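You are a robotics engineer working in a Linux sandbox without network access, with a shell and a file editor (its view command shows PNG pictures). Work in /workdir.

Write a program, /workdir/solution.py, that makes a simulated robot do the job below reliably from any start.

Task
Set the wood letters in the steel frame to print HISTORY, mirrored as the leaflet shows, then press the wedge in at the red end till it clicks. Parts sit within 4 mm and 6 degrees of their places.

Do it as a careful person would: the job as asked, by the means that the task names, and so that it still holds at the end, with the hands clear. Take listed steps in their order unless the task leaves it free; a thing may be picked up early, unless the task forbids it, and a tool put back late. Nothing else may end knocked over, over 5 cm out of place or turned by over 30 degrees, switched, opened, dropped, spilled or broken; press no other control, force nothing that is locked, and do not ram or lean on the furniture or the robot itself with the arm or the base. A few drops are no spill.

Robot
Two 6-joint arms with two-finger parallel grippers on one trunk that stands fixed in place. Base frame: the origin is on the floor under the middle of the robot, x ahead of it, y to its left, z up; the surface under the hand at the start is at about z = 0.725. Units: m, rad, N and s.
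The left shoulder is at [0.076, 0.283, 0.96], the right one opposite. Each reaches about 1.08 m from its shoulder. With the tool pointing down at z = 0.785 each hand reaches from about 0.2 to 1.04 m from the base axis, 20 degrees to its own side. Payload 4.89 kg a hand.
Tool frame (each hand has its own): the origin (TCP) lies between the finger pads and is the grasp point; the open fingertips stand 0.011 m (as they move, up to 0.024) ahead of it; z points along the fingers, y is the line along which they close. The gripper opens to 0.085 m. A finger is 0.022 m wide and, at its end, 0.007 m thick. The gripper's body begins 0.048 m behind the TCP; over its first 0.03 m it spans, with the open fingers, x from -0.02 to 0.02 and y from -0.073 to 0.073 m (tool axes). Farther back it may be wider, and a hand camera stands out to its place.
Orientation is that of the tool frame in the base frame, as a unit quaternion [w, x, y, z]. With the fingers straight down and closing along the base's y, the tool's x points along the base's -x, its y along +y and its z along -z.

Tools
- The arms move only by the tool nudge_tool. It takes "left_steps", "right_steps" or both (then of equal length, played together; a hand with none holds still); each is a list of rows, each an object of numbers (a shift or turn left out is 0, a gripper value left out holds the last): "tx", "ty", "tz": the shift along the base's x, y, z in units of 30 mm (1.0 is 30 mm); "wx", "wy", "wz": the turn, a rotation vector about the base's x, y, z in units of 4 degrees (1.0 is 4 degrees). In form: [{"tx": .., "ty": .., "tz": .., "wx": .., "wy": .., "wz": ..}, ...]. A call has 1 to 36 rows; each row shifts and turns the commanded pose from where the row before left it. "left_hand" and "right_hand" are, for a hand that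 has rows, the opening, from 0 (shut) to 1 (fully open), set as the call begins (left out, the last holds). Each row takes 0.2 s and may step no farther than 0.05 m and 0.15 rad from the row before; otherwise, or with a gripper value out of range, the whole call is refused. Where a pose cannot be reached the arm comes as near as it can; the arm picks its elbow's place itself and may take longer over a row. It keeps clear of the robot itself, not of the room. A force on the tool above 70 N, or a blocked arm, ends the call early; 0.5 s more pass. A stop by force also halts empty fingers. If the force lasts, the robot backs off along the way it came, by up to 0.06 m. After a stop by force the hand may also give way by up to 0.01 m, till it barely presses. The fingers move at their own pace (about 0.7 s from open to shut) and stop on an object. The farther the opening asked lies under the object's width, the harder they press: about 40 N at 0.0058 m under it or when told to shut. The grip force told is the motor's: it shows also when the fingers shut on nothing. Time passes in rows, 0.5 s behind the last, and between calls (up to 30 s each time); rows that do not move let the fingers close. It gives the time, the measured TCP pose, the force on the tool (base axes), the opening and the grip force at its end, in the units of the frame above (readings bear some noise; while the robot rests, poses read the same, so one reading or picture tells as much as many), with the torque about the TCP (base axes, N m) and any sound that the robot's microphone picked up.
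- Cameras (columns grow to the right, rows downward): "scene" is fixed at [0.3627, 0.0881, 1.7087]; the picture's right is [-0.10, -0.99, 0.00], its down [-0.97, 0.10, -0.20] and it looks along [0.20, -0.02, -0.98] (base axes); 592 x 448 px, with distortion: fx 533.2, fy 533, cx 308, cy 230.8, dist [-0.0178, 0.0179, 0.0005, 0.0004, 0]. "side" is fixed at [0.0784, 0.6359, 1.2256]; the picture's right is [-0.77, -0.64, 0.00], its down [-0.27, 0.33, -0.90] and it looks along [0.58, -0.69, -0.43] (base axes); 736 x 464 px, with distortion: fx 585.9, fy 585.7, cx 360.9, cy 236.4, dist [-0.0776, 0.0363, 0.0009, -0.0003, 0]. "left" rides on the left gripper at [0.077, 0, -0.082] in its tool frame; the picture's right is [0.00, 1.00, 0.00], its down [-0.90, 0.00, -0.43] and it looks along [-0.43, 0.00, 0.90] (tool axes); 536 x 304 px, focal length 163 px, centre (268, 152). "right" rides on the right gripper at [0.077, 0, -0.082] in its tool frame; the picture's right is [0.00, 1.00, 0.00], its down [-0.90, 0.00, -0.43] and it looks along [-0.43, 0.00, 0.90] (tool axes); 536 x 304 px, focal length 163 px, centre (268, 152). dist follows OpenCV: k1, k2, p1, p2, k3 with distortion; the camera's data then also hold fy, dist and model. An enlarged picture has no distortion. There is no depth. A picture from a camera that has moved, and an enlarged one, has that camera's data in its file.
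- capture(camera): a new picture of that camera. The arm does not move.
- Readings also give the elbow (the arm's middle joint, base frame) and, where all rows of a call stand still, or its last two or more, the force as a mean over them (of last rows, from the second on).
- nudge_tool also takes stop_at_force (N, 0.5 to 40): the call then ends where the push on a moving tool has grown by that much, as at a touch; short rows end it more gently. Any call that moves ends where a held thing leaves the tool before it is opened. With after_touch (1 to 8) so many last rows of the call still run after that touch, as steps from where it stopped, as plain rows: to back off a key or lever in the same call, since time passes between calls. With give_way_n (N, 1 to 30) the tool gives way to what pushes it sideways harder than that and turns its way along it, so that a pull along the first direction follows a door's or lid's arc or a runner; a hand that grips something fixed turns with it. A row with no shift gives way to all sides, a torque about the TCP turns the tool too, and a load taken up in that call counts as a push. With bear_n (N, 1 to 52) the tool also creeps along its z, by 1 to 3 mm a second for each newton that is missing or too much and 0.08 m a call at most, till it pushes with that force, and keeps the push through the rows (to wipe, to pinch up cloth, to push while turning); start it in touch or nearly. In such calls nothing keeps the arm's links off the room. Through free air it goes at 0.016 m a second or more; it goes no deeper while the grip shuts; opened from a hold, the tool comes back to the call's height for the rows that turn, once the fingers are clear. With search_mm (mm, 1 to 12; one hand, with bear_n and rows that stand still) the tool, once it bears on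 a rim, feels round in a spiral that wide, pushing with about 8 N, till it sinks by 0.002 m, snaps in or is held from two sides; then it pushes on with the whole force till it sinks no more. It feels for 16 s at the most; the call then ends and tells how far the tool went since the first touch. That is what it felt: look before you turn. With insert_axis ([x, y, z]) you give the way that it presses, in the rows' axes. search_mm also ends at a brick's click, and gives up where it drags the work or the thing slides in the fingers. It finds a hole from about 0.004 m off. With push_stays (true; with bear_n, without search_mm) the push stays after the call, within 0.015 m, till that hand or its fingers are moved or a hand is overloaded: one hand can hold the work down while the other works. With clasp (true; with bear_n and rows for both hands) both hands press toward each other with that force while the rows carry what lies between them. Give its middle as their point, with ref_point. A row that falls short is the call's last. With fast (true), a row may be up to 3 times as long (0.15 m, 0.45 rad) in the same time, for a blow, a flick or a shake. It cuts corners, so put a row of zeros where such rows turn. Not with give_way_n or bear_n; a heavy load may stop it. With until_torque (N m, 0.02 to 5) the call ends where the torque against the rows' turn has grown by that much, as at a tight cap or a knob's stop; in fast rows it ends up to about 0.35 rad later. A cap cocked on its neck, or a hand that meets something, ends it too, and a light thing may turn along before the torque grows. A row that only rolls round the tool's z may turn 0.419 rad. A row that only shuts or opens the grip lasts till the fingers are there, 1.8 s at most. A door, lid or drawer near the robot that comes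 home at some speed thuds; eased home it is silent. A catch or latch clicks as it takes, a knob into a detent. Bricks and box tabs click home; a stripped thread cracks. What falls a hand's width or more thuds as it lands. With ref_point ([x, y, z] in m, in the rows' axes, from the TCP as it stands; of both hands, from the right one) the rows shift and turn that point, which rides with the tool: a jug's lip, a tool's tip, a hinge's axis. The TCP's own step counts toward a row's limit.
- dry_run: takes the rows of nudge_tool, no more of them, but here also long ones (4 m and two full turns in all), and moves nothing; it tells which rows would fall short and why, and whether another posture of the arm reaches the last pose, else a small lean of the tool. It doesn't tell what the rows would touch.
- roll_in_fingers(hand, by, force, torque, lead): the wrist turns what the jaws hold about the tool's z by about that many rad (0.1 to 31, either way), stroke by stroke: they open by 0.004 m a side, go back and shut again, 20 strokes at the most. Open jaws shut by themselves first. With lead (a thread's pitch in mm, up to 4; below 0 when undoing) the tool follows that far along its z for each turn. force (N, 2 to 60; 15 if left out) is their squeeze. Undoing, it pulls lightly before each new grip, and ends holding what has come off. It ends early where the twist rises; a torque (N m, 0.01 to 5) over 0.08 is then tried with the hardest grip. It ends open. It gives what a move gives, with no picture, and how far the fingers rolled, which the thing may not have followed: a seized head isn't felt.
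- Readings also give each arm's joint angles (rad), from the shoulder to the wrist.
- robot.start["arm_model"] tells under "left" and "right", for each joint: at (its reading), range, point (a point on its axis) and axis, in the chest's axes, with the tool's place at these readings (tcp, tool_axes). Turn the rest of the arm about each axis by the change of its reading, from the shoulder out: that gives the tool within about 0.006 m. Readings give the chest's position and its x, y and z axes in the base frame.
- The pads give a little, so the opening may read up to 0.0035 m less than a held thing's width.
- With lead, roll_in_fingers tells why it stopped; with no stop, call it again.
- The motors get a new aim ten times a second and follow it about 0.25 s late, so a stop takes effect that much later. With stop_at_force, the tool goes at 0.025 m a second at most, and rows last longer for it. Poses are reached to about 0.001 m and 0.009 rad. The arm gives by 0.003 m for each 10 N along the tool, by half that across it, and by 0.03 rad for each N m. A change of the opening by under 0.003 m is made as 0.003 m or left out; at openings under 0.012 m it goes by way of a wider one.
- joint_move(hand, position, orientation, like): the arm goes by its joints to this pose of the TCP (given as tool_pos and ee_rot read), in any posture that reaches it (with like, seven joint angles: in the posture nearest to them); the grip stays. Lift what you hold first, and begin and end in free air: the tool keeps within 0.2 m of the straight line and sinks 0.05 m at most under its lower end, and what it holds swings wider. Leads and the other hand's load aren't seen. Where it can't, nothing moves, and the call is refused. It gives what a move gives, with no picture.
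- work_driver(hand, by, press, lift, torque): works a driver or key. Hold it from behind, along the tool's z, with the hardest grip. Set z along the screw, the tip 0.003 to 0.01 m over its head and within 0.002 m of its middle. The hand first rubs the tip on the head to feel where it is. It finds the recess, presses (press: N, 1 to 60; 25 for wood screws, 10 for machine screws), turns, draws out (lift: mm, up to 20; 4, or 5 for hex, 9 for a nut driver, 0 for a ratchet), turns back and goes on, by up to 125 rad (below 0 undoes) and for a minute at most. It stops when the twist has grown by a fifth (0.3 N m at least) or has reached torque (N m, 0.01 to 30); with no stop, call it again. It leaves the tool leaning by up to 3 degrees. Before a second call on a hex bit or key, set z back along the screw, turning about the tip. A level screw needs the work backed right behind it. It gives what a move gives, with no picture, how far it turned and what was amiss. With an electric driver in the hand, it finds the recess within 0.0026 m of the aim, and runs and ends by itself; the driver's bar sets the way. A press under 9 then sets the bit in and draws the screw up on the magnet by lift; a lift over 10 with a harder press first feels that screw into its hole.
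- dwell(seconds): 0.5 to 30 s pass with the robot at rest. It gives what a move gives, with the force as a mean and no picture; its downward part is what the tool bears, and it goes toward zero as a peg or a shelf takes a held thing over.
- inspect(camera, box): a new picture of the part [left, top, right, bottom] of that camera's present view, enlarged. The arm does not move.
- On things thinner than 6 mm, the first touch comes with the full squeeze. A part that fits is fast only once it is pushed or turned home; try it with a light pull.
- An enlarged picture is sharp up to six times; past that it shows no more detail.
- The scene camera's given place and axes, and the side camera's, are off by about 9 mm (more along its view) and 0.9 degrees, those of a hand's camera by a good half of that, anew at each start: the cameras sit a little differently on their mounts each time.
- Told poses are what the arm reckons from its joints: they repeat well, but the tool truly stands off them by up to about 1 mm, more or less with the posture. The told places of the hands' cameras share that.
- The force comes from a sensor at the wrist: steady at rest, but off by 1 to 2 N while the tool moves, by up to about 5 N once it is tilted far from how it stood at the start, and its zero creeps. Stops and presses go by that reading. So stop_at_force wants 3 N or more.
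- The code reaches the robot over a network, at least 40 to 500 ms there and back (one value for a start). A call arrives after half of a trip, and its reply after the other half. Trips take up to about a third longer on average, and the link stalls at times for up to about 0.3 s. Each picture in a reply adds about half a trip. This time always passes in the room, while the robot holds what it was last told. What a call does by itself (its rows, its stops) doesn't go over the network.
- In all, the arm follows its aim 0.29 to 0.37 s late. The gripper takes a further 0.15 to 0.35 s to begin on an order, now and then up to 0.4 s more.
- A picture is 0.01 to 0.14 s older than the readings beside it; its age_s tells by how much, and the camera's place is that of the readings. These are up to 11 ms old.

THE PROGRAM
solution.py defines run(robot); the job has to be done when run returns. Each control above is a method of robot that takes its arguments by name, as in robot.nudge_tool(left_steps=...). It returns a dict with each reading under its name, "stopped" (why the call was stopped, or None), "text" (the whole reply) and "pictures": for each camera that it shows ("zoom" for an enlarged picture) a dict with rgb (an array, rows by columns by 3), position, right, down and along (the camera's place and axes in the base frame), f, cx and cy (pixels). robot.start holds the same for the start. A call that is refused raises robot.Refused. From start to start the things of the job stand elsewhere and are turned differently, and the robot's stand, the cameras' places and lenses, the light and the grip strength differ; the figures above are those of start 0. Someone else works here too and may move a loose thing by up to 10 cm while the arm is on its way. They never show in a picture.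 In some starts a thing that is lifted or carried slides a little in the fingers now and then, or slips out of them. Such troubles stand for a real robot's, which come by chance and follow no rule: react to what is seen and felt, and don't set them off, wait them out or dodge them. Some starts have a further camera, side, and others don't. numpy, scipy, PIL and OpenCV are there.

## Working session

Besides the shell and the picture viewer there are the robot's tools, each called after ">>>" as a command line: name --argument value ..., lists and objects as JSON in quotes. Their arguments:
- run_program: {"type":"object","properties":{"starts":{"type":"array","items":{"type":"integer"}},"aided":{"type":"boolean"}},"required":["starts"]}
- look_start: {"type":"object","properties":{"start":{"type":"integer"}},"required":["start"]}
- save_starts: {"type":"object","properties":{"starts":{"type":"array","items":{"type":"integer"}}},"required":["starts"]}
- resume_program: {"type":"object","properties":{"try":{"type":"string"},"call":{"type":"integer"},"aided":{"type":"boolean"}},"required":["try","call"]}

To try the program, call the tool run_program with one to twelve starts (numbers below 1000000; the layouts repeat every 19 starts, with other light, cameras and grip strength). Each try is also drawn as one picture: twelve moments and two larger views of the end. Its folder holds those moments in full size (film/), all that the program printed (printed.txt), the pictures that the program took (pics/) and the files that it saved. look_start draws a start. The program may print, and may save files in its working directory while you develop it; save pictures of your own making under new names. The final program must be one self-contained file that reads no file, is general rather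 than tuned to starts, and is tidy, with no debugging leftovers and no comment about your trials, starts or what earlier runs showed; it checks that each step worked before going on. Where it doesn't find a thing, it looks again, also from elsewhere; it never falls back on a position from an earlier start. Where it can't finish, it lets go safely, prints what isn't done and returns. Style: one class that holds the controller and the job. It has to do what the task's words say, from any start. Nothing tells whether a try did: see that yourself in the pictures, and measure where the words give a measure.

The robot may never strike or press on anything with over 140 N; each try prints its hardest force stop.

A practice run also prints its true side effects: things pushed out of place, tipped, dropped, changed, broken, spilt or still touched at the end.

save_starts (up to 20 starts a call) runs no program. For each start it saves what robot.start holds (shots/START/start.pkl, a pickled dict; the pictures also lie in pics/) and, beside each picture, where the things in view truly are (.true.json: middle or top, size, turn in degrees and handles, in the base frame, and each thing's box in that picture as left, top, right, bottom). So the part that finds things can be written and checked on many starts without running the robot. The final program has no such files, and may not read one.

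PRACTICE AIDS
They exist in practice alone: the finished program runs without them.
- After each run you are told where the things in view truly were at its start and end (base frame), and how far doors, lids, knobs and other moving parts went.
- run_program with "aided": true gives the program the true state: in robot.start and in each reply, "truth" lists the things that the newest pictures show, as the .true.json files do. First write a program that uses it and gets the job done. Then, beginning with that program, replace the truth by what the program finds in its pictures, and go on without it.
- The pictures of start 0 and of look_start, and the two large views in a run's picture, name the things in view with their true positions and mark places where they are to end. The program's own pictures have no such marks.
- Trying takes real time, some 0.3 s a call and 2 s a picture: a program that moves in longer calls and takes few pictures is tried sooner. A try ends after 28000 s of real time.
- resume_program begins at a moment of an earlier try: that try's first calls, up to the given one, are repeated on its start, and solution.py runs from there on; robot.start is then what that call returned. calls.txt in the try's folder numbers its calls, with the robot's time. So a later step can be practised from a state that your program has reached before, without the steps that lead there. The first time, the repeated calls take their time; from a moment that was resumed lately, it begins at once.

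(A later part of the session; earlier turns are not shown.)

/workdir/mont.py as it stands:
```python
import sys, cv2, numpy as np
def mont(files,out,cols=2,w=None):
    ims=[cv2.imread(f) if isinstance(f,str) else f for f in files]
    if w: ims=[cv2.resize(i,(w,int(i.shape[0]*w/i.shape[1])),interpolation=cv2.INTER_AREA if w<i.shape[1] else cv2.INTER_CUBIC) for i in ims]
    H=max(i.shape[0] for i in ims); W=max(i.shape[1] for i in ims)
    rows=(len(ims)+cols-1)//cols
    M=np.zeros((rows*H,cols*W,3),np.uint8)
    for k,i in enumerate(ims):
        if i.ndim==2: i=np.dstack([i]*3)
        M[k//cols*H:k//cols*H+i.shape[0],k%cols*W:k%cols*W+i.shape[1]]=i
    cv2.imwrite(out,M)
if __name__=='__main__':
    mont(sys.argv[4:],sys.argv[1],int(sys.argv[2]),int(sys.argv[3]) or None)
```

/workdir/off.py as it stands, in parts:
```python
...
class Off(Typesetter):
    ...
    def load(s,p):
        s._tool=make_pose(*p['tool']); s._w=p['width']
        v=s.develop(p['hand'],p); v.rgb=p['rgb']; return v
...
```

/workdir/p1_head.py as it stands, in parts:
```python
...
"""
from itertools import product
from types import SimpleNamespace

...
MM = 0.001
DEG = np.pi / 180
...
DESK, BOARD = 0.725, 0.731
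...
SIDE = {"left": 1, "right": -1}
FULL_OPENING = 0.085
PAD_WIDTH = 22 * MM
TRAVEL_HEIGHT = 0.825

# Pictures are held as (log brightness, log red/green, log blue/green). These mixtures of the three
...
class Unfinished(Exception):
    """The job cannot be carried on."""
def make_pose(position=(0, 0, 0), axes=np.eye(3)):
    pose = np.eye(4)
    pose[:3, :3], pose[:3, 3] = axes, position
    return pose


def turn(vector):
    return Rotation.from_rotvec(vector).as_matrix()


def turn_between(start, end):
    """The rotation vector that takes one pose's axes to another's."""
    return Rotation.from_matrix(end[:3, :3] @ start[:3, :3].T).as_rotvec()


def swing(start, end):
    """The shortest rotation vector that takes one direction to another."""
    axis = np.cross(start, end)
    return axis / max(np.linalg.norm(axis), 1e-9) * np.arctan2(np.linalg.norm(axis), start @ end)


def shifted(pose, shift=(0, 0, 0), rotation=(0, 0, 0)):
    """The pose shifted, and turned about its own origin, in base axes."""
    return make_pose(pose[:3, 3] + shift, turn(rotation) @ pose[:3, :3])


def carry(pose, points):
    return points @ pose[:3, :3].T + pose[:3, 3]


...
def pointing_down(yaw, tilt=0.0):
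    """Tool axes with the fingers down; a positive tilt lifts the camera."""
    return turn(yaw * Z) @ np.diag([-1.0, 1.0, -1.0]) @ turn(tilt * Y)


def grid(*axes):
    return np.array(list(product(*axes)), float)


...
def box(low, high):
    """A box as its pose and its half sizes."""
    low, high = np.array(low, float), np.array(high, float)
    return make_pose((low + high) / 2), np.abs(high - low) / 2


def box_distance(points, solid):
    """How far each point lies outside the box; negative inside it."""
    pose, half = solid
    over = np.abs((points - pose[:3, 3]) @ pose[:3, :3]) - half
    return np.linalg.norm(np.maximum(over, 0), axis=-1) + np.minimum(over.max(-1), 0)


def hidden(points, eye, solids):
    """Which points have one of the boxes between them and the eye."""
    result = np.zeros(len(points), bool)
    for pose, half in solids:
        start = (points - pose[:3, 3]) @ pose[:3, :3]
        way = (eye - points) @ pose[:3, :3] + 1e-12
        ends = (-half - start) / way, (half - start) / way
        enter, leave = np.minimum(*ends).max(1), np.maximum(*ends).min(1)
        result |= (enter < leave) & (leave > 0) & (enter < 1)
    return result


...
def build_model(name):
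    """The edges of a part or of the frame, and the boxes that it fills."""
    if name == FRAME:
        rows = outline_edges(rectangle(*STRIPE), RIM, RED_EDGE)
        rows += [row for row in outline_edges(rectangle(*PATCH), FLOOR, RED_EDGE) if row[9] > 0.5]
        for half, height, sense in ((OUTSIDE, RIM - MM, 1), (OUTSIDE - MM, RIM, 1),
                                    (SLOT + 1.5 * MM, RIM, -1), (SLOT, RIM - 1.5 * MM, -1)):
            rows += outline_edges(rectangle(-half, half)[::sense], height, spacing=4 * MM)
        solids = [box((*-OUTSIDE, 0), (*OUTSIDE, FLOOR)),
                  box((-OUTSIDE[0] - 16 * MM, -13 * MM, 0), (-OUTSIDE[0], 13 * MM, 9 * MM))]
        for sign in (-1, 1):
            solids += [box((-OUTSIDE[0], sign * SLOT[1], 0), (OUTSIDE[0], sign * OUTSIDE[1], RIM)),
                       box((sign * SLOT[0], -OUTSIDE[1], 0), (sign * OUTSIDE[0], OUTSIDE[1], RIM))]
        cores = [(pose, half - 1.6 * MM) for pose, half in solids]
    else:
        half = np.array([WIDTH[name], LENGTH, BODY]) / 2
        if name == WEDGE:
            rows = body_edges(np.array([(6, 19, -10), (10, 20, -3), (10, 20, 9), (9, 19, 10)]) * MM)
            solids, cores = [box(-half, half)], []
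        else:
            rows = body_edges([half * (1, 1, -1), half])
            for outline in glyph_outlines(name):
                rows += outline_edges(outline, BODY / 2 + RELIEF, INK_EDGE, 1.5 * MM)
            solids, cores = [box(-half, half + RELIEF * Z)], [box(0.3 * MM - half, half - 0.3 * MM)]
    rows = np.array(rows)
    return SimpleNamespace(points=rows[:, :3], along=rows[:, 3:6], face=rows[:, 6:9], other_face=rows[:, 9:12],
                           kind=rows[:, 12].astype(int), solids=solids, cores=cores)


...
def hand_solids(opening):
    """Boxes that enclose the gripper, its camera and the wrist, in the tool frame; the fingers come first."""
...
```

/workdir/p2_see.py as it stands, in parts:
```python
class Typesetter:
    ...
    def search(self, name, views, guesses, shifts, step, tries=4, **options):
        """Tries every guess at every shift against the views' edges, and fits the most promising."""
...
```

```bash
cd /workdir; cat p2_see.py p2b_find.py; cat off.py; cat solution.py
```

```text
class Typesetter:
    """The controller and the job."""

    def __init__(self, robot):
        self.robot = robot
        self.reading = robot.start
        self.models = {name: build_model(name) for name in (*PARTS, FRAME)}
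        self.lens, self.mount, self.aim, self.shoulder = {}, {}, {}, {}
        for hand in SIDE:
            picture, arm = robot.start["pictures"][hand], robot.start["arm_model"][hand]
            self.lens[hand] = SimpleNamespace(
                f=picture["f"], centre=np.array([picture["cx"], picture["cy"]]),
                size=np.array(picture["rgb"].shape[1::-1]),
                on_tool=np.linalg.inv(self.tool(hand)) @ self.told_camera(picture))
            self.mount[hand] = np.eye(4)    # the camera's true place, seen from its told one
            self.aim[hand] = self.tool(hand)
            pivot = np.array(arm["point"][0])
            self.shoulder[hand] = (pivot + robot.start["chest position"], (arm["tcp"] - pivot) @ arm["axis"][1])
        self.poses = {}         # where the frame and the loose parts are
        self.seated = {}        # where the set parts are, in the frame's own axes
        self.hints = {}         # places that may hold a part whose face was not seen
        self.furniture = []     # boxes round the leaflet and the tray
        self.overviews = []
        self.held = None        # the part in a hand: name, hand and pose in the tool frame
        self.locked = False

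    # ---------------------------------------------------------------- what is where

    def pose_of(self, name):
        if self.held and self.held.name == name:
            return self.tool(self.held.hand) @ self.held.grip
        if name in self.seated:
            return self.poses[FRAME] @ self.seated[name]
        return self.poses.get(name)

    def solids(self, without=()):
        """The boxes filled by the frame and the parts."""
        return [(self.pose_of(name) @ pose, half) for name, model in self.models.items()
                if name not in without and self.pose_of(name) is not None for pose, half in model.solids]

    # ---------------------------------------------------------------- pictures

    @staticmethod
    def told_camera(picture):
        axes = np.column_stack([picture["right"], picture["down"], picture["along"]])
        return make_pose(picture["position"], Rotation.from_matrix(axes).as_matrix())

    def snap(self, hand, centre, half_height):
        """An enlarged picture of that part of a hand camera's view (in its pixels)."""
        size = self.lens[hand].size
        half = size / size[1] * np.clip(half_height, size[1] / 12, size[1] / 2)
        centre = np.clip(centre, half, size - half)
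        corners = [int(round(value)) for value in (*(centre - half), *(centre + half))]
        return self.develop(hand, self.robot.inspect(camera=hand, box=corners)["pictures"]["zoom"])

    def develop(self, hand, picture):
        red, green, blue = cv2.split(np.log(cv2.GaussianBlur(picture["rgb"].astype(np.float32), (0, 0), 1) + 8))
        tool = self.tool(hand)
        return SimpleNamespace(
            hand=hand, told=self.told_camera(picture), f=picture["f"], size=np.array(red.shape[::-1]),
            centre=np.array([picture["cx"], picture["cy"]]),
            colour=np.dstack([(red + green + blue) / 3, red - green, blue - green]),
            fingers=[(tool @ pose, half) for pose, half in hand_solids(self.opening(hand))[:7]])

    def look(self, hand, point, radius):
        """An enlarged picture of what lies within the radius round the point."""
        lens = self.lens[hand]
        seen = carry(np.linalg.inv(self.tool(hand) @ lens.on_tool @ self.mount[hand]), point)
        return self.snap(hand, lens.centre + lens.f * seen[:2] / seen[2], lens.f * radius / seen[2])

    def camera(self, view):
        return view.told @ self.mount[view.hand]

    def project(self, view, points):
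        camera = self.camera(view)
        seen = (points - camera[:3, 3]) @ camera[:3, :3]
        return view.centre + view.f * seen[..., :2] / np.maximum(seen[..., 2:], 0.01)

    def pixel_size(self, view, point):
        camera = self.camera(view)
        return (point - camera[:3, 3]) @ camera[:3, 2] / view.f

    @staticmethod
    def sample(image, pixels):
        """The image's values at a table of pixel positions; zero outside it."""
        return cv2.remap(image, pixels.astype(np.float32), None, cv2.INTER_LINEAR)

    def plan_view(self, view, image, height, pixel, area=WORK_AREA, yaw=0.0):
        """The image as it lies on a level plane, with each pixel's place and whether it was seen."""
        axes = turn(yaw * Z)[:2, :2]
        corners = np.array(rectangle(*area)) @ axes
        steps = [np.arange(low, high, pixel) for low, high in zip(corners.min(0), corners.max(0))]
        places = np.dstack(np.meshgrid(*steps)) @ axes.T
        pixels = self.project(view, np.dstack([places, np.full(places.shape[:2], height)]))
        seen = np.all((pixels > 0) & (pixels < view.size - 1) & (places > area[0]) & (places < area[1]), axis=2)
        return self.sample(image, pixels), places, seen

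    # ---------------------------------------------------------------- fitting the models

    def find_edges(self, name, view, pose, reach):
        """For each visible point of the model, the edges that cross its normal within the reach."""
        model, eye = self.models[name], self.camera(view)[:3, 3]
        points = carry(pose, model.points)
        toward = (eye - points) @ pose[:3, :3]
        toward /= np.linalg.norm(toward, axis=1)[:, None]
        facing, other_facing = (model.face * toward).sum(1), (model.other_face * toward).sum(1)
        pixels = self.project(view, points)
        visible = (np.maximum(facing, other_facing) > 0.1) & np.all((pixels > 4) & (pixels < view.size - 5), 1)
        others = [(place, half - 0.8 * MM) for place, half in self.solids((name, *self.seated) if name == FRAME
                                                                          else (name,))]
        if name == FRAME:
            others += [(pose @ self.seated[part] @ place, half) for part in self.seated
                       for place, half in self.models[part].solids]
        others += [(pose @ place, half) for place, half in model.cores] + view.fingers
        visible[visible] = ~hidden(points[visible], eye, others)
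        if visible.sum() < 8:
            return None

        points, pixels = points[visible], pixels[visible]
        along = self.project(view, points + 0.1 * MM * model.along[visible] @ pose[:3, :3].T) - pixels
        along /= np.linalg.norm(along, axis=1)[:, None]
        outward = np.c_[-along[:, 1], along[:, 0]]
        scale = self.pixel_size(view, points.mean(0))
        span = int(reach / scale) + 4
        offsets = np.arange(-span, span + 1)
        lines = np.clip(pixels[:, None] + offsets[:, None] * outward[:, None], 2, view.size - 3)
        profile = np.mean([self.sample(view.colour, lines + k * along[:, None]) for k in (-2, 0, 2)], 0)
        slope = np.gradient(profile, axis=1)

        kind = np.where(facing > 0.2, model.kind, PLAIN_EDGE)[visible]
        strength = np.linalg.norm(slope, axis=2) / 0.025
        strength[kind == INK_EDGE] = slope[kind == INK_EDGE] @ OFF_INK / 0.04
        strength[kind == RED_EDGE] = slope[kind == RED_EDGE] @ -REDNESS / 0.03
        before, peak, after = strength[:, :-2], strength[:, 1:-1], strength[:, 2:]
        is_peak = (peak > before) & (peak >= after) & (peak > 0.4)
        bend = np.minimum(before - 2 * peak + after, -1e-6)
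        return SimpleNamespace(
            view=view, points=model.points[visible], pixels=pixels, outward=outward, scale=scale, kind=kind,
            offset=offsets[1:-1] + is_peak * (before - after) / (2 * bend),
            weight=is_peak * peak ** 2 / (1 + peak ** 2))

    def pull(self, edges, pose, spread):
        """Each point's distance to the edges near it (pixels), their weight, and how the pose moves it."""
        points = carry(pose, edges.points)
        pixels = self.project(edges.view, points)
        gaps = edges.offset - ((pixels - edges.pixels) * edges.outward).sum(1)[:, None]
        weights = edges.weight * np.exp(-0.5 * (gaps / max(spread / edges.scale, 1.0)) ** 2)
        total = weights.sum(1)
        rates = np.column_stack([((self.project(edges.view, points + 1e-5 * axis) - pixels) * edges.outward).sum(1)
                                 for axis in (X, Y, Z)]) / 1e-5
        return ((weights * gaps).sum(1) / (total + 1e-9), np.minimum(total, 1),
                np.c_[rates, np.cross(points - pose[:3, 3], rates)])

    def fit(self, name, views, guess, reach=3 * MM, freedom=(0.01, 0.01, 0.01, 0.3, 0.3, 0.3)):
        """The pose near the guess that lays the model on the views' edges, and the share of it that they bear out."""
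        pose, stiffness = guess, np.diag(1 / np.square(freedom))
        for spread in (reach / 2, reach / 4, 0.4 * MM, 0.25 * MM):
            found = [edges for view in views if (edges := self.find_edges(name, view, pose, 3 * spread))]
            if not found:
                return guess, 0.0
            for _ in range(6):
                matrix = stiffness.copy()
                vector = stiffness @ np.r_[guess[:3, 3] - pose[:3, 3], turn_between(pose, guess)]
                for edges in found:
                    gaps, weights, rates = self.pull(edges, pose, spread)
                    weights = weights * np.where(edges.kind == PLAIN_EDGE, 0.4, 1) / (1 + spread / edges.scale) ** 2
                    matrix += rates.T @ (rates * weights[:, None])
                    vector += rates.T @ (gaps * weights)
                step = np.linalg.solve(matrix, vector)
                pose = shifted(pose, step[:3], step[3:])
        support = np.concatenate([self.pull(edges, pose, 0.3 * MM)[1] for edges in found])
        return pose, support.sum() / (len(support) + 10)

    def edge_field(self, view, blur):
        """The strength and doubled direction of a view's edges, smeared over so many pixels."""
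        across, down = (cv2.Sobel(view.colour, -1, *order, scale=1 / 8) for order in ((1, 0), (0, 1)))
        xx, xy, yy = (across * across).sum(2), (across * down).sum(2), (down * down).sum(2)
        field = np.dstack([xx - yy, 2 * xy]) / (xx + yy + 0.04 ** 2)[..., None]
        return cv2.GaussianBlur(field, (0, 0), blur)

    def search(self, name, views, guesses, shifts, step, tries=4, **options):
        """Tries every guess at every shift against the views' edges, and fits the most promising."""
        model = self.models[name]
        pick = slice(None, None, len(model.points) // 120 + 1)
        fields = [self.edge_field(view, max(0.5 * step / self.pixel_size(view, guesses[0][:3, 3]), 1))
                  for view in views]
        ranked = []
        for guess in guesses:
            points = carry(guess, model.points[pick])
            votes, count = np.zeros(len(shifts)), 10
            for view, field in zip(views, fields):
                toward = (self.camera(view)[:3, 3] - points) @ guess[:3, :3]
                visible = (model.face[pick] * toward).sum(1) > 0
                visible |= (model.kind[pick] == PLAIN_EDGE) & ((model.other_face[pick] * toward).sum(1) > 0)
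                if not visible.any():
                    continue
                ahead = points[visible] + 0.1 * MM * model.along[pick][visible] @ guess[:3, :3].T
                along = self.project(view, ahead) - self.project(view, points[visible])
                doubled = 2 * np.arctan2(along[:, 1], along[:, 0])
                values = self.sample(field, self.project(view, points[visible] + shifts[:, None]))
                votes -= values[..., 0] @ np.cos(doubled) + values[..., 1] @ np.sin(doubled)
                count += visible.sum()
            ranked.append((votes.max() / count, shifted(guess, shifts[votes.argmax()])))
        ranked.sort(key=lambda entry: -entry[0])
        return max((self.fit(name, views, pose, reach=max(step, 2 * MM), **options) for _, pose in ranked[:tries]),
                   key=lambda result: result[1])

    def match_patterns(self, view, image, height, patterns, area=WORK_AREA, pixel=1.5 * MM):
        """Where each pattern lies best on a level plane, as (correlation, name, pose), best first."""
        image = cv2.GaussianBlur(image, (0, 0), max(0.4 * pixel / self.pixel_size(view, [*area.mean(0), height]), 0.3))
        matches = []
        for yaw in np.arange(0, np.pi, 7.5 * DEG):
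            plan, places, seen = self.plan_view(view, image, height, pixel, area, yaw)
            plan += np.random.default_rng(0).normal(0, 0.03, plan.shape).astype(np.float32)
            for (name, shape), half_turns in product(patterns.items(), (0, 1)):
                if half_turns and name in REVERSIBLE:
                    continue
                pattern = np.rot90(paint(*shape, pixel), 2 * half_turns).copy()
                scores = cv2.matchTemplate(plan, pattern, cv2.TM_CCOEFF_NORMED)
                rows, columns = pattern.shape
                scores *= seen[rows // 2:, columns // 2:][:scores.shape[0], :scores.shape[1]]
                for _ in range(3):
                    _, score, _, (column, row) = cv2.minMaxLoc(scores)
                    middle = (places[row, column] + places[row + rows - 1, column + columns - 1]) / 2
                    pose = make_pose((*middle, height), turn((yaw + half_turns * np.pi) * Z))
                    matches.append((score, name, pose @ make_pose((*-np.add(*shape[1:]) / 2, 0))))
                    cv2.circle(scores, (column, row), int(0.025 / pixel), 0, -1)
        return sorted(matches, key=lambda match: -match[0])

    def solve_mount(self, hand, name, sightings):
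        """Finds the camera's true place from (view, fitted pose) pairs of one part; returns the misfit."""
        points = self.models[name].points[::4]
        seen = [self.project(view, carry(pose, points)) for view, pose in sightings]
        first = sightings[0][1]

        def misfit(values):
            self.mount[hand] = make_pose(values[:3], turn(values[3:6]))
            placed = carry(shifted(first, values[6:9], values[9:]), points)
            errors = [(self.project(view, placed) - pixels).ravel() * self.pixel_size(view, first[:3, 3])
                      for (view, _), pixels in zip(sightings, seen)]
            return np.concatenate([*errors, values[:3] * 0.1, values[3:6] * 0.06]) / MM

        values = least_squares(misfit, np.zeros(12), x_scale=0.01).x
        return shifted(first, values[6:9], values[9:]), np.sqrt(np.mean(misfit(values) ** 2)) * MM

import pickle, numpy as np, cv2, time
from types import SimpleNamespace
src=''.join(open(f).read() for f in ['p1_head.py','p2_see.py'])
import os
for f in ['p2b_find.py','p3_move.py','p4_job.py']:
    if os.path.exists(f): src+=open(f).read()
exec(src)
from mont import mont
class Off(Typesetter):
    def __init__(s):
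        s._tool=None
        super().__init__(SimpleNamespace(start=pickle.load(open('shots/0/start.pkl','rb'))))
    def tool(s,hand):
        if s._tool is not None: return s._tool
        q=s.reading[hand+'_ee_rot']; return make_pose(s.reading[hand+'_tool_pos'],Rotation.from_quat([*q[1:],q[0]]).as_matrix())
    def opening(s,hand): return s._w
    def load(s,p):
        s._tool=make_pose(*p['tool']); s._w=p['width']
        v=s.develop(p['hand'],p); v.rgb=p['rgb']; return v
    def draw(s,view,items,k=1):
        im=cv2.resize(view.rgb[:,:,::-1],None,fx=k,fy=k,interpolation=cv2.INTER_CUBIC)
        for name,pose in items:
            e=s.find_edges(name,view,pose,1e-3)
            if e is None: continue
            w=s.pull(e,pose,0.3e-3)[1]
            for (u,v),ww in zip(e.pixels,w): cv2.circle(im,(int(((u+.5)*k-.5)*16),int(((v+.5)*k-.5)*16)),16,(0,255,0) if ww>0.4 else (0,0,255),-1,cv2.LINE_AA,4)
        return im
def desc(p):
    return f"{np.round(p[:3,3]*1000,1)} yaw {np.degrees(np.arctan2(p[1,0],p[0,0])):.1f} up {np.round(p[2,:3],3)}"
def tname(n): return {'wedge':'red locking wedge','frame':'steel type frame'}.get(n,'wood letter '+n.lower())
import numpy as np, cv2, pickle, time
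from scipy.spatial.transform import Rotation as Ro
def down(yaw,tilt=0,roll=0):
    return (Ro.from_euler('z',yaw,degrees=True)*Ro.from_quat([0,1,0,0])*Ro.from_euler('y',tilt,degrees=True)*Ro.from_euler('x',roll,degrees=True))
class C:
    def __init__(s,robot):
        s.r=robot; s.o=robot.start; s.pics=[]; s.truth={t['name']:t for t in robot.start['truth']}
    def pose(s,h):
        q=s.o[h+'_ee_rot']; return np.array(s.o[h+'_tool_pos']),Ro.from_quat([q[1],q[2],q[3],q[0]])
    def move(s,h,p,R,op=None,step=0.04,say=False,**kw):
        p0,R0=s.pose(h); d=np.array(p)-p0; w=(R*R0.inv()).as_rotvec()
        n=int(max(1,np.ceil(np.linalg.norm(d)/step),np.ceil(np.linalg.norm(w)/0.14)))
        row=dict(zip(['tx','ty','tz','wx','wy','wz'],map(float,np.r_[d/n/0.03,np.degrees(w)/n/4])))
        a={h+'_steps':[row]*n}
        if op is not None: a[h+'_hand']=op
        s.o=s.r.nudge_tool(**a,**kw)
        p1,R1=s.pose(h)
        if say or s.o['stopped']: print('move',h,n,np.round(p,4),'err',np.round((p1-p)*1000,1),np.round(np.degrees((R1*R.inv()).as_rotvec()),2),s.o['stopped'])
        return s.o
    def box(s,h,u,v,r,tag):
        p,R=s.pose(h); ry=r*304/536
        u=np.clip(u,r,536-r); v=np.clip(v,ry,304-ry)
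        o=s.r.inspect(camera=h,box=[int(u-r),int(v-ry),int(u+r),int(v+ry)])
        for t in o['truth']: s.truth[t['name']]=t
        z=o['pictures']['zoom']; z['tag']=tag; z['hand']=h; z['tool']=(p,R.as_matrix()); z['width']=s.o[h+'_width']
        s.pics.append(z)
    def zoom(s,h,P,r,tag):
        p,R=s.pose(h); M=R.as_matrix()
        d=M.T@(np.array(P)-p)-np.array([0.077,0,-0.082])
        z=d@[-0.43,0,0.903]
        s.box(h,268+163.3*d[1]/z,152+163.3*(d@[-0.903,0,-0.43])/z,r,tag)
def run(robot):
    c=C(robot)
    for h,y in [('left',0.17),('right',-0.2)]:
        c.move(h,[0.65,y,0.99],down(0,-15))
    for h in ['left','right']:
        c.box(h,268,110,180,'survey'); c.box(h,268,152,268,'wide')
    T=c.truth
    c.move('left',[0.42,0.42,0.98],down(0))
    h='right'
    for n in ['red locking wedge','wood letter i']:
        P=np.array(T[n]['centre'])
        for yaw,tilt,off in [(0,0,0.077),(-80,0,0),(80,0,0)]:
            R=down(yaw,tilt)
            c.move(h,P+[0,0,0.07]+R.apply([-off,0,0]),R)
            c.zoom(h,P,60,n)
    F=np.array(T['steel type frame']['centre'])
    c.move(h,F+[0,0,0.1],down(0)); c.zoom(h,F,180,'frame')
    for k in range(3): c.move(h,F+[0,0,0.06],down(30),say=True)
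    c.zoom(h,F,134,'frame')
    if T['wood letter i']['tilt']>80:
        c.move(h,[0.5,-0.05,0.95],down(90,-20),op=0.6)
        c.move('left',[0.5,0.12,0.88],down(0),op=0.55)
        c.move(h,[0.62,0.06,0.93],down(0,-60)) if 0 else None
        c.move(h,[0.40,-0.03,0.90],down(90,30))
        c.move('left',[0.42,0.13,0.88],down(90),op=0.55)
        c.zoom(h,[0.42,0.13,0.91],110,'finger')
        c.move('left',[0.42,0.13,0.88],down(0),op=0.55)
        c.zoom(h,[0.42,0.13,0.93],130,'finger')
        c.left=c.pose('left')
    pickle.dump((c.pics,c.truth),open('pics.pkl','wb'))
```

View /workdir/start0/pics/000_scene.png

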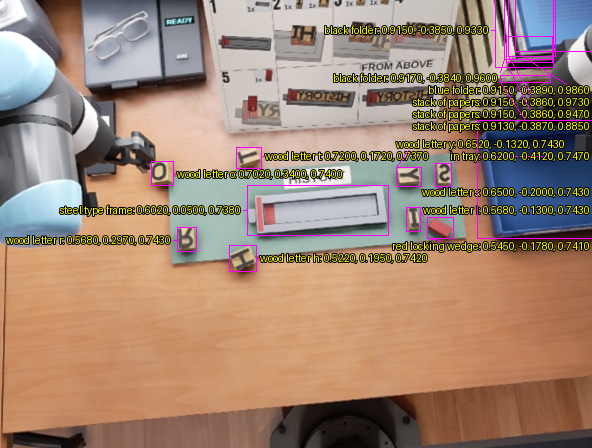

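```bash
cd /workdir; cat t4.py | head -60; python - <<'E'
import pickle
s=pickle.load(open('shots/0/start.pkl','rb'))
print(s.keys()); print(s['text'])
import json,glob
print(glob.glob('shots/0/*'),glob.glob('shots/0/pics/*'))
print(open(glob.glob('shots/0/pics/*scene*.true.json')[0]).read()[:3500])
E
```

```text
from off import *
o=Off(); W=[]
for s in [18,4,15,14,8]:
    Q,tr=pickle.load(open(f'runs/006_start{s}/pics.pkl','rb')); t=tr['wood letter i']
    o.mount['right']=np.eye(4); S=[]
    for p in Q[7:10]:
        v=o.load(p); pose,sc=o.search('I',[v],[make_pose(t['centre'],turn(t['yaw']*DEG*Z))],grid(*[np.arange(-12,12.1,1.5)*MM]*2,[-.008,-.002,.004]),2*MM); S.append((v,pose)); print(round(sc,2),end=' ')
    pose,e=o.solve_mount('right','I',S); print(s,desc(pose),t['centre'],round(e*1000,2),np.round(o.mount['right'][:3,3]*1000,1))
    t=tr['red locking wedge']; V=[o.load(p) for p in Q[4:7]]
    faces=[np.eye(3),turn(np.pi/2*Y),turn(-np.pi/2*Y),turn(np.pi*Y),turn(np.pi/2*X)]
    t0=time.time()
    gs=[make_pose(t['centre'],turn(a*DEG*Z)@F) for F in faces for a in range(0,180,10)]
    pose,sc=o.search(WEDGE,V,gs,grid(*[np.arange(-4,4.1,2)*MM]*2,[-.003,.003]),3*MM,tries=12); print('   ',desc(pose),t,round(sc,2),round(time.time()-t0,1))
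    W.append((V,pose,o.mount['right'].copy()))
def f(x):
    rows=np.array(body_edges(np.array([(x[0],x[1],-10),(x[2],x[3],x[4]),(x[2],x[3],x[5]),(x[6],x[7],10)])*MM)); m=o.models[WEDGE]
    m.points,m.along,m.face,m.other_face,m.kind=rows[:,:3],rows[:,3:6],rows[:,6:9],rows[:,9:12],rows[:,12].astype(int)
    r=[]
    for V,p,mt in W:
        o.mount['right']=mt; r.append(o.fit(WEDGE,V,p,reach=2e-3)[1])
    return np.mean(r)
x=np.array([6,19,10,20,-3,9,9,19.]); best=f(x); print(best)
for it in range(2):
  for i in range(8):
    for d in (-1,-.5,-.25,.25,.5,1):
        y=x.copy(); y[i]+=d
        if y[6]>=y[2] or y[5]>=10 or y[7]>=y[3]: continue
        s=f(y)
        if s>best: best,x=s,y
  print(x,best)
f(x); ims=[]
for V,p,mt in W[:2]+W[4:]:
    o.mount['right']=mt; p=o.fit(WEDGE,V,p,reach=2e-3)[0]
    ims+=[o.draw(v,[(WEDGE,p)],1.5)[:,150:650] for v in V]
mont(ims,'/tmp/a.png',3,420)
dict_keys(['stopped', 'text', 'time', 'left_tool_pos', 'left_ee_rot', 'left_ft_force', 'left_wrist_torque', 'left_width', 'left_gripper_force', 'left_joint angles', 'left_elbow', 'right_tool_pos', 'right_ee_rot', 'right_ft_force', 'right_wrist_torque', 'right_width', 'right_gripper_force', 'right_joint angles', 'right_elbow', 'chest position', 'chest axes', 'pictures', 'arm_model'])
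time: 0.0
left_tool_pos: [0.6308, 0.3509, 0.9863]
left_ee_rot: [0.0, 0.0, 1.0, -0.001]
left_ft_force: [0.3, -0.3, -0.2]
left_wrist_torque: [0.05, 0.04, 0.0]
left_width: 0.0852
left_gripper_force: 0.1
left_joint angles: [-0.115, 0.225, 0.0, 1.728, 1.953, 1.569, -0.115]
left_elbow: [0.1551, 0.4241, 1.3739]
right_tool_pos: [0.6444, -0.278, 1.0043]
right_ee_rot: [0.0, 0.0, 1.0, 0.0]
right_ft_force: [0.0, -0.2, 0.0]
right_wrist_torque: [0.03, 0.0, 0.0]
right_width: 0.0852
right_gripper_force: 0.0
right_joint angles: [0.014, 0.272, 0.0, 1.618, 1.888, 1.571, 0.014]
right_elbow: [0.1739, -0.411, 1.369]
chest position: [-0.0, -0.0, 0.9599]
chest axes: [[1.0, -0.0002, 0.0], [0.0002, 1.0, 0.0], [0.0, 0.0, 1.0]]
['shots/0/start.pkl', 'shots/0/pics'] ['shots/0/pics/000_scene.png', 'shots/0/pics/000_left.json', 'shots/0/pics/000_left.png', 'shots/0/pics/000_side.true.json', 'shots/0/pics/000_scene.json', 'shots/0/pics/000_scene.true.json', 'shots/0/pics/000_right.true.json', 'shots/0/pics/000_right.png', 'shots/0/pics/000_left.true.json', 'shots/0/pics/000_side.json', 'shots/0/pics/000_right.json', 'shots/0/pics/000_side.png']
{"time_s": 0.0, "things": [{"name": "steel type frame", "centre": [0.602, 0.05, 0.738], "size": [0.263, 0.073, 0.014], "yaw": -90.0, "tilt": 0, "foot_top_z": [0.731, 0.745], "box": [247, 185, 388, 235]}, {"name": "wood letter h", "centre": [0.522, 0.195, 0.742], "size": [0.032, 0.04, 0.023], "yaw": -160.0, "tilt": 17, "foot_top_z": [0.725, 0.76], "box": [229, 245, 256, 271]}, {"name": "wood letter i", "centre": [0.568, -0.13, 0.743], "size": [0.018, 0.04, 0.023], "yaw": -90.0, "tilt": 0, "foot_top_z": [0.731, 0.754], "box": [406, 207, 420, 231]}, {"name": "wood letter s", "centre": [0.65, -0.2, 0.743], "size": [0.024, 0.04, 0.023], "yaw": -95.0, "tilt": 0, "foot_top_z":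 [0.731, 0.754], "box": [435, 163, 451, 186]}, {"name": "wood letter t", "centre": [0.72, 0.172, 0.737], "size": [0.026, 0.04, 0.023], "yaw": 13.0, "tilt": 0, "foot_top_z": [0.725, 0.748], "box": [236, 147, 261, 168]}, {"name": "wood letter o", "centre": [0.702, 0.34, 0.74], "size": [0.034, 0.04, 0.023], "yaw": 90.0, "tilt": 15, "foot_top_z": [0.725, 0.756], "box": [151, 161, 173, 185]}, {"name": "wood letter r", "centre": [0.568, 0.297, 0.743], "size": [0.03, 0.04, 0.023], "yaw": 90.0, "tilt": 0, "foot_top_z": [0.731, 0.754], "box": [177, 227, 196, 251]}, {"name": "wood letter y", "centre": [0.652, -0.132, 0.743], "size": [0.028, 0.04, 0.023], "yaw": 180.0, "tilt": 0, "foot_top_z": [0.731, 0.754], "box": [396, 167, 421, 186]}, {"name": "red locking wedge", "centre": [0.545, -0.178, 0.741], "size": [0.02, 0.04, 0.02], "yaw": -36.0, "tilt": 0, "foot_top_z": [0.731, 0.751], "box": [427, 217, 453, 238]}, {"name": "blue folder", "centre": [0.915, -0.389, 0.986], "size": [0.21, 0.297, 0.013], "yaw": -89.0, "tilt": 0, "foot_top_z": [0.979, 0.993], "box": [515, -5, 618, 51]}, {"name": "stack of papers", "centre": [0.915, -0.386, 0.973], "size": [0.21, 0.297, 0.013], "yaw": -90.0, "tilt": 0, "foot_top_z": [0.966, 0.979], "box": [508, -5, 555, 56]}, {"name": "black folder", "centre": [0.917, -0.384, 0.96], "size": [0.21, 0.297, 0.013], "yaw": -90.0, "tilt": 0, "foot_top_z": [0.953, 0.966], "box": [504, -5, 553, 59]}, {"name": "stack of papers", "centre": [0.915, -0.386, 0.947], "size": [0.21, 0.297, 0.013], "yaw": -91.0, "tilt": 0, "foot_top_z": [0.94, 0.953], "box": [506, 36, 552, 62]}, {"name": "black folder", "centre": [0.915, -0.385, 0.933], "size": [0.21, 0.297, 0.013], "yaw": -91.0, "tilt": 0, "foot_top_z": [0.927, 0.94], "box": [495, -5, 553, 67]}, {"name": "in tray", "centre":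 [0.62, -0.412, 0.747], "size": [0.26, 0.2, 0.045], "yaw": -90.0, "tilt": 0, "foot_top_z": [0.725, 0.77], "box": [477, 120, 619, 238]}, {"name": "stack of papers", "centre": [0.913, -0.387, 0.885], "size": [0.21, 0.297, 0.011], "yaw": -90.0, "tilt": 0, "foot_top_z": [0.88, 0.891], "box": [500, 75, 550, 82]}]}
```

```bash
cd /workdir; python - <<'E'
import pickle,numpy as np
for k in (0,5,11):
  s=pickle.load(open(f'shots/{k}/start.pkl','rb'))
  for h in ['left','right'][:2 if k==0 else 1]:
    print(h, s['arm_model'][h]); print(s['chest position'], s[h+'_tool_pos'], s[h+'_ee_rot'])
E
```

```text
left {'at': [-0.11554, 0.22532, 0.00017, 1.72718, 1.9532, 1.5694, -0.11467], 'range': [[-2.96706, 2.96706], [-1.65806, 1.95477], [0.0, 0.0], [0.03491, 2.86234], [-1.15192, 4.76475], [-2.96706, 2.96706], [-3.05433, 3.05433]], 'point': [[0.06, 0.42, 0.0], [0.0759, 0.2829, 0.0], [0.0759, 0.2829, 0.0], [0.1551, 0.424, 0.4143], [0.5165, 0.4659, 0.2682], [0.5311, 0.3398, 0.2682], [0.6305, 0.3512, 0.1683]], 'axis': [[0.0, 0.0, -1.0], [-0.1153, 0.9933, 0.0], [0.0, 0.0, 0.0], [-0.1153, 0.9933, 0.0], [0.1153, -0.9933, 0.0], [0.9933, 0.1153, 0.0006], [-0.0008, 0.0012, 1.0]], 'slides': [False, False, False, False, False, False, False], 'tcp': [0.6306, 0.351, 0.0262], 'tool_axes': [[-1.0, -0.0009, -0.0008], [-0.0009, 1.0, -0.0012], [0.0008, -0.0012, -1.0]]}
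[-0.0, -0.0, 0.9599] [0.6308, 0.3509, 0.9863] [0.0, 0.0, 1.0, -0.001]
right {'at': [0.01379, 0.2721, 0.0, 1.61722, 1.8888, 1.57062, 0.01414], 'range': [[-2.96706, 2.96706], [-1.65806, 1.95477], [0.0, 0.0], [0.03491, 2.86234], [-1.15192, 4.76475], [-2.96706, 2.96706], [-3.05433, 3.05433]], 'point': [[0.06, -0.42, 0.0], [0.0581, -0.282, 0.0], [0.0581, -0.282, 0.0], [0.1741, -0.4114, 0.4094], [0.5464, -0.4063, 0.2866], [0.5446, -0.2793, 0.2866], [0.6446, -0.2779, 0.1865]], 'axis': [[0.0, 0.0, 1.0], [-0.0139, 0.9999, 0.0], [0.0, 0.0, 0.0], [-0.0139, 0.9999, 0.0], [0.0139, -0.9999, 0.0], [-0.9999, -0.0139, 0.0005], [-0.0005, 0.0002, -1.0]], 'slides': [False, False, False, False, False, False, False], 'tcp': [0.6445, -0.2778, 0.0445], 'tool_axes': [[-1.0, 0.0002, 0.0005], [0.0002, 1.0, 0.0002], [-0.0005, 0.0002, -1.0]]}
[-0.0, -0.0, 0.9599] [0.6444, -0.278, 1.0043] [0.0, 0.0, 1.0, 0.0]
left {'at': [0.22253, 0.13544, 0.00017, 1.86471, 2.00015, 1.57132, 0.2241], 'range': [[-2.96706, 2.96706], [-1.65806, 1.95477], [0.0, 0.0], [0.03491, 2.86234], [-1.15192, 4.76475], [-2.96706, 2.96706], [-3.05433, 3.05433]], 'point': [[0.06, 0.42, 0.0], [0.0295, 0.2854, 0.0], [0.0295, 0.2854, 0.0], [0.1144, 0.4005, 0.4211], [0.4621, 0.3218, 0.2579], [0.434, 0.1979, 0.2579], [0.5316, 0.1759, 0.1579]], 'axis': [[0.0, 0.0, -1.0], [0.2208, 0.9753, 0.0], [0.0, 0.0, 0.0], [0.2208, 0.9753, 0.0], [-0.2208, -0.9753, 0.0], [0.9753, -0.2208, 0.0], [-0.0002, -0.0006, 1.0]], 'slides': [False, False, False, False, False, False, False], 'tcp': [0.5316, 0.176, 0.0159], 'tool_axes': [[-1.0, -0.0016, -0.0002], [-0.0016, 1.0, 0.0006], [0.0002, 0.0006, -1.0]]}
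[-0.0002, -0.0001, 0.9599] [0.5316, 0.176, 0.976] [0.0, -0.001, 1.0, 0.0]
left {'at': [0.0836, -0.07121, 0.00017, 1.82335, 1.75109, 1.57115, 0.08308], 'range': [[-2.96706, 2.96706], [-1.65806, 1.95477], [0.0, 0.0], [0.03491, 2.86234], [-1.15192, 4.76475], [-2.96706, 2.96706], [-3.05433, 3.05433]], 'point': [[0.06, 0.42, 0.0], [0.0485, 0.2825, 0.0], [0.0485, 0.2825, 0.0], [0.0293, 0.4155, 0.4239], [0.4135, 0.3834, 0.3532], [0.4029, 0.2568, 0.3532], [0.5025, 0.2485, 0.2531]], 'axis': [[0.0, 0.0, -1.0], [0.0834, 0.9965, 0.0], [0.0, 0.0, 0.0], [0.0834, 0.9965, 0.0], [-0.0834, -0.9965, 0.0], [0.9965, -0.0834, -0.001], [0.001, -0.0005, 1.0]], 'slides': [False, False, False, False, False, False, False], 'tcp': [0.5023, 0.2486, 0.1111], 'tool_axes': [[-1.0, 0.0004, 0.001], [0.0004, 1.0, 0.0005], [-0.001, 0.0005, -1.0]]}
[-0.0, 0.0, 0.9597] [0.5024, 0.2486, 1.0711] [-0.001, 0.0, 1.0, 0.0]
```

```bash
cd /workdir
python - <<'E'
import re
s=open('p1_head.py').read()
s=s.replace("[(6, 19, -10), (10, 20, -3), (10, 20, 9), (9, 19, 10)]","[(5.5, 18.75, -10), (10, 20, -3.75), (10, 20, 8.9), (9.1, 19, 10)]")
s=s.replace("""TRAVEL_HEIGHT = 0.825
""","""TRAVEL_HEIGHT = 0.815
WRIST_LINK, WRIST_TO_TCP, ARM_STRETCH, TWIST_LIMIT = 0.1, 0.242, 0.80, 2.95
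ROW_SHIFT, ROW_TURN, ROWS_PER_CALL = 30 * MM, 4 * DEG, 36
""")
s=s.replace('''def hidden(points, eye, solids):''','''def box_points(solids):
    """Points spread through the boxes, their corners among them."""
    return np.concatenate([carry(pose, grid(*(np.linspace(-h, h, min(int(h / (3 * MM)) + 2, 7)) for h in half)))
                           for pose, half in solids])


def hidden(points, eye, solids):''')
open('p1_head.py','w').write(s)
import pickle
Q,tr=pickle.load(open('runs/006_start17/pics.pkl','rb'))
for p in Q[:5]: print(p['rgb'].shape,p['f'],p['position'],p['along'],[k for k in p])
E
cat > p3_move.py <<'E'
    # ---------------------------------------------------------------- moving the arms

    def tool(self, hand):
        w, x, y, z = self.reading[f"{hand}_ee_rot"]
        return make_pose(self.reading[f"{hand}_tool_pos"], Rotation.from_quat([x, y, z, w]).as_matrix())

    def opening(self, hand):
        return self.reading[f"{hand}_width"]

    def wrist(self, hand, position, ahead):
        """The tool's axes with the last joint at zero, and the first wrist joint's place from the shoulder."""
        pivot, offset = self.shoulder[hand]
        centre = position - WRIST_TO_TCP * ahead - pivot
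        bearing = np.arctan2(centre[1], centre[0]) - np.arcsin(np.clip(offset / np.hypot(*centre[:2]), -1, 1))
        across = turn(bearing * Z) @ Y
        back = np.cross(across, ahead) / np.linalg.norm(np.cross(across, ahead))
        return np.column_stack([back, np.cross(ahead, back), ahead]), centre + WRIST_LINK * back - offset * across

    def twist(self, hand, pose):
        """The last joint's angle at this pose of the tool."""
        x, y, _ = pose[:3, 0] @ self.wrist(hand, pose[:3, 3], pose[:3, 2])[0]
        return np.arctan2(y, x)

    def reaches(self, hand, pose):
        """Whether the arm gets to the pose and lifts from it, with its wrist well above the desk."""
        joint = self.wrist(hand, pose[:3, 3], pose[:3, 2])[1]
        lift = max(TRAVEL_HEIGHT - pose[2, 3], 0) * Z
        return (0.25 < np.linalg.norm(joint) and np.linalg.norm(joint + lift) < ARM_STRETCH
                and abs(self.twist(hand, pose)) < TWIST_LIMIT and joint[2] + self.shoulder[hand][0][2] > DESK + 0.11)

    def way(self, hand, start, goal, step):
        """Poses along the straight line, with the wrist turning the way round that its range allows."""
        lean, twists = swing(start[:3, 2], goal[:3, 2]), (self.twist(hand, start), self.twist(hand, goal))
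        count = int(np.linalg.norm(goal[:3, 3] - start[:3, 3]) / step) + 1
        while True:
            poses = [start]
            for share in np.arange(1, count + 1) / count:
                position = start[:3, 3] + share * (goal[:3, 3] - start[:3, 3])
                axes = self.wrist(hand, position, turn(share * lean) @ start[:3, 2])[0]
                poses.append(make_pose(position, axes @ turn(np.interp(share, (0, 1), twists) * Z)))
            widest = max(np.linalg.norm(turn_between(*pair)) for pair in zip(poses, poses[1:]))
            if widest < 0.145:
                return poses[1:]
            count = int(count * min(widest / 0.145, 2)) + 1

    def move(self, hand, *goals, opening=None, step=0.04, **options):
        """Takes the tool through the goals; tells whether it got there without being stopped."""
        poses = [self.aim[hand]]
        for goal in goals:
            poses += self.way(hand, poses[-1], goal, step)
        rows = [dict(zip(("tx", "ty", "tz", "wx", "wy", "wz"),
                         np.r_[(end[:3, 3] - start[:3, 3]) / ROW_SHIFT, turn_between(start, end) / ROW_TURN].tolist()))
                for start, end in zip(poses, poses[1:])]
        if opening is not None:
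            options[f"{hand}_hand"] = float(np.clip(opening / FULL_OPENING, 0, 1))
        for first in range(0, len(rows), ROWS_PER_CALL):
            self.reading = self.robot.nudge_tool(**{f"{hand}_steps": rows[first:first + ROWS_PER_CALL]}, **options)
            if self.reading["stopped"]:
                break
        # The commanded pose is not told: it is reckoned from the rows and drawn toward the measured one.
        tool = self.tool(hand)
        miss = tool[:3, 3] - poses[-1][:3, 3]
        arrived = not self.reading["stopped"] and np.linalg.norm(miss) < 3 * MM
        self.aim[hand] = shifted(poses[-1], 0.25 * miss, 0.25 * turn_between(poses[-1], tool)) if arrived else tool
        return arrived

    def set_fingers(self, hand, opening):
        self.move(hand, self.aim[hand], opening=opening)

    def raised(self, pose):
        return shifted(pose, max(TRAVEL_HEIGHT - pose[2, 3], 0) * Z)

    def travel(self, hand, goal, opening=None):
        """Goes over everything on the desk to a pose in free air, after sending the other hand aside."""
        for other in SIDE:
            if other != hand and goal[1, 3] * SIDE[hand] < 0.45:
                self.park(other)
        goals = [self.raised(self.aim[hand]), self.raised(goal), goal]
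        goals = [pose for pose, before in zip(goals, [self.aim[hand], *goals])
                 if pose is goal or not np.allclose(pose, before, atol=MM)]
        if not self.move(hand, *goals, opening=opening) and not self.move(hand, self.raised(self.aim[hand]), goal):
            raise Unfinished(f"the {hand} arm does not get where it has to go")

    def park(self, hand):
        place = make_pose((0.40, 0.48 * SIDE[hand], 0.95), pointing_down(0))
        if np.linalg.norm(self.aim[hand][:3, 3] - place[:3, 3]) > 0.01:
            self.travel(hand, place)

    def clearance(self, pose, opening, obstacles, floor=BOARD):
        """The least gap between the hand at this pose and the obstacles, the furniture or the floor."""
        points = carry(pose, hand_points(round(opening, 3)))
        return min([points[:, 2].min() - floor] + [box_distance(points, solid).min() for solid in obstacles]
                   + [box_distance(points, solid).min() - 5 * MM for solid in self.furniture])

E
python - <<'E'
s=open('/workdir/p1_head.py').read()
s=s.replace("from itertools import product\n","from functools import lru_cache\nfrom itertools import product\n")
s=s.rstrip('\n')+'''


@lru_cache(maxsize=None)
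def hand_points(opening):
    return box_points(hand_solids(opening))


'''
open('/workdir/p1_head.py','w').write(s)
E
cat > t5.py <<'E'
from off import *
o=Off()
for k in range(4):
    s=pickle.load(open(f'shots/{k}/start.pkl','rb')); o.reading=s
    for h in SIDE: print(h,round(o.twist(h,o.tool(h)),3),s[h+'_joint angles'][-1],np.linalg.norm(o.wrist(h,o.tool(h)[:3,3],o.tool(h)[:3,2])[1]), np.sqrt(.425**2+.392**2+2*.425*.392*np.cos(s[h+'_joint angles'][3])))
print(len(hand_points(0.05)))
t=time.time(); print(o.clearance(make_pose((.6,0,.77),pointing_down(0)),.05,[box((.5,0,.7),(.51,.01,.75))]*15),time.time()-t)
print(len(o.way('left',make_pose((.6,0,.8),pointing_down(2)),make_pose((.6,0.1,.8),pointing_down(-2.5)),.04)))
E
python t5.py
```

```text
(304, 536, 3) 242.2 [0.5548 0.1706 1.0489] [ 0.6488  0.0008 -0.761 ] ['position', 'right', 'down', 'along', 'f', 'cx', 'cy', 'age_s', 'rgb', 'tag', 'hand', 'tool', 'width']
(304, 536, 3) 163.3 [0.5549 0.1703 1.049 ] [ 0.649   0.0008 -0.7609] ['position', 'right', 'down', 'along', 'f', 'cx', 'cy', 'age_s', 'rgb', 'tag', 'hand', 'tool', 'width']
(304, 536, 3) 242.2 [ 0.5547 -0.2001  1.0503] [ 6.470e-01  6.000e-04 -7.624e-01] ['position', 'right', 'down', 'along', 'f', 'cx', 'cy', 'age_s', 'rgb', 'tag', 'hand', 'tool', 'width']
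(304, 536, 3) 163.3 [ 0.5547 -0.2001  1.0504] [ 6.470e-01  6.000e-04 -7.625e-01] ['position', 'right', 'down', 'along', 'f', 'cx', 'cy', 'age_s', 'rgb', 'tag', 'hand', 'tool', 'width']
(304, 536, 3) 729.4 [ 0.5337 -0.2131  0.8918] [ 4.322e-01 -8.000e-04 -9.018e-01] ['position', 'right', 'down', 'along', 'f', 'cx', 'cy', 'age_s', 'rgb', 'tag', 'hand', 'tool', 'width']
left 0.116 -0.115 0.5317220273584399 0.5311536643864669
right 0.014 0.014 0.5643451882437404 0.5644170234459679
left 0.02 -0.019 0.4656363945027385 0.4653342413279545
right -0.021 -0.021 0.6286576798900005 0.6283773564660649
left 0.142 -0.141 0.6022933472632661 0.6023630774300857
right -0.041 -0.042 0.6213348168258813 0.6215462382882204
left 0.045 -0.045 0.5763381700361896 0.5766759435879382
right 0.048 0.049 0.46337321197457504 0.4636582124792728
1939
0.0184545454545455 0.0021314620971679688
32
```

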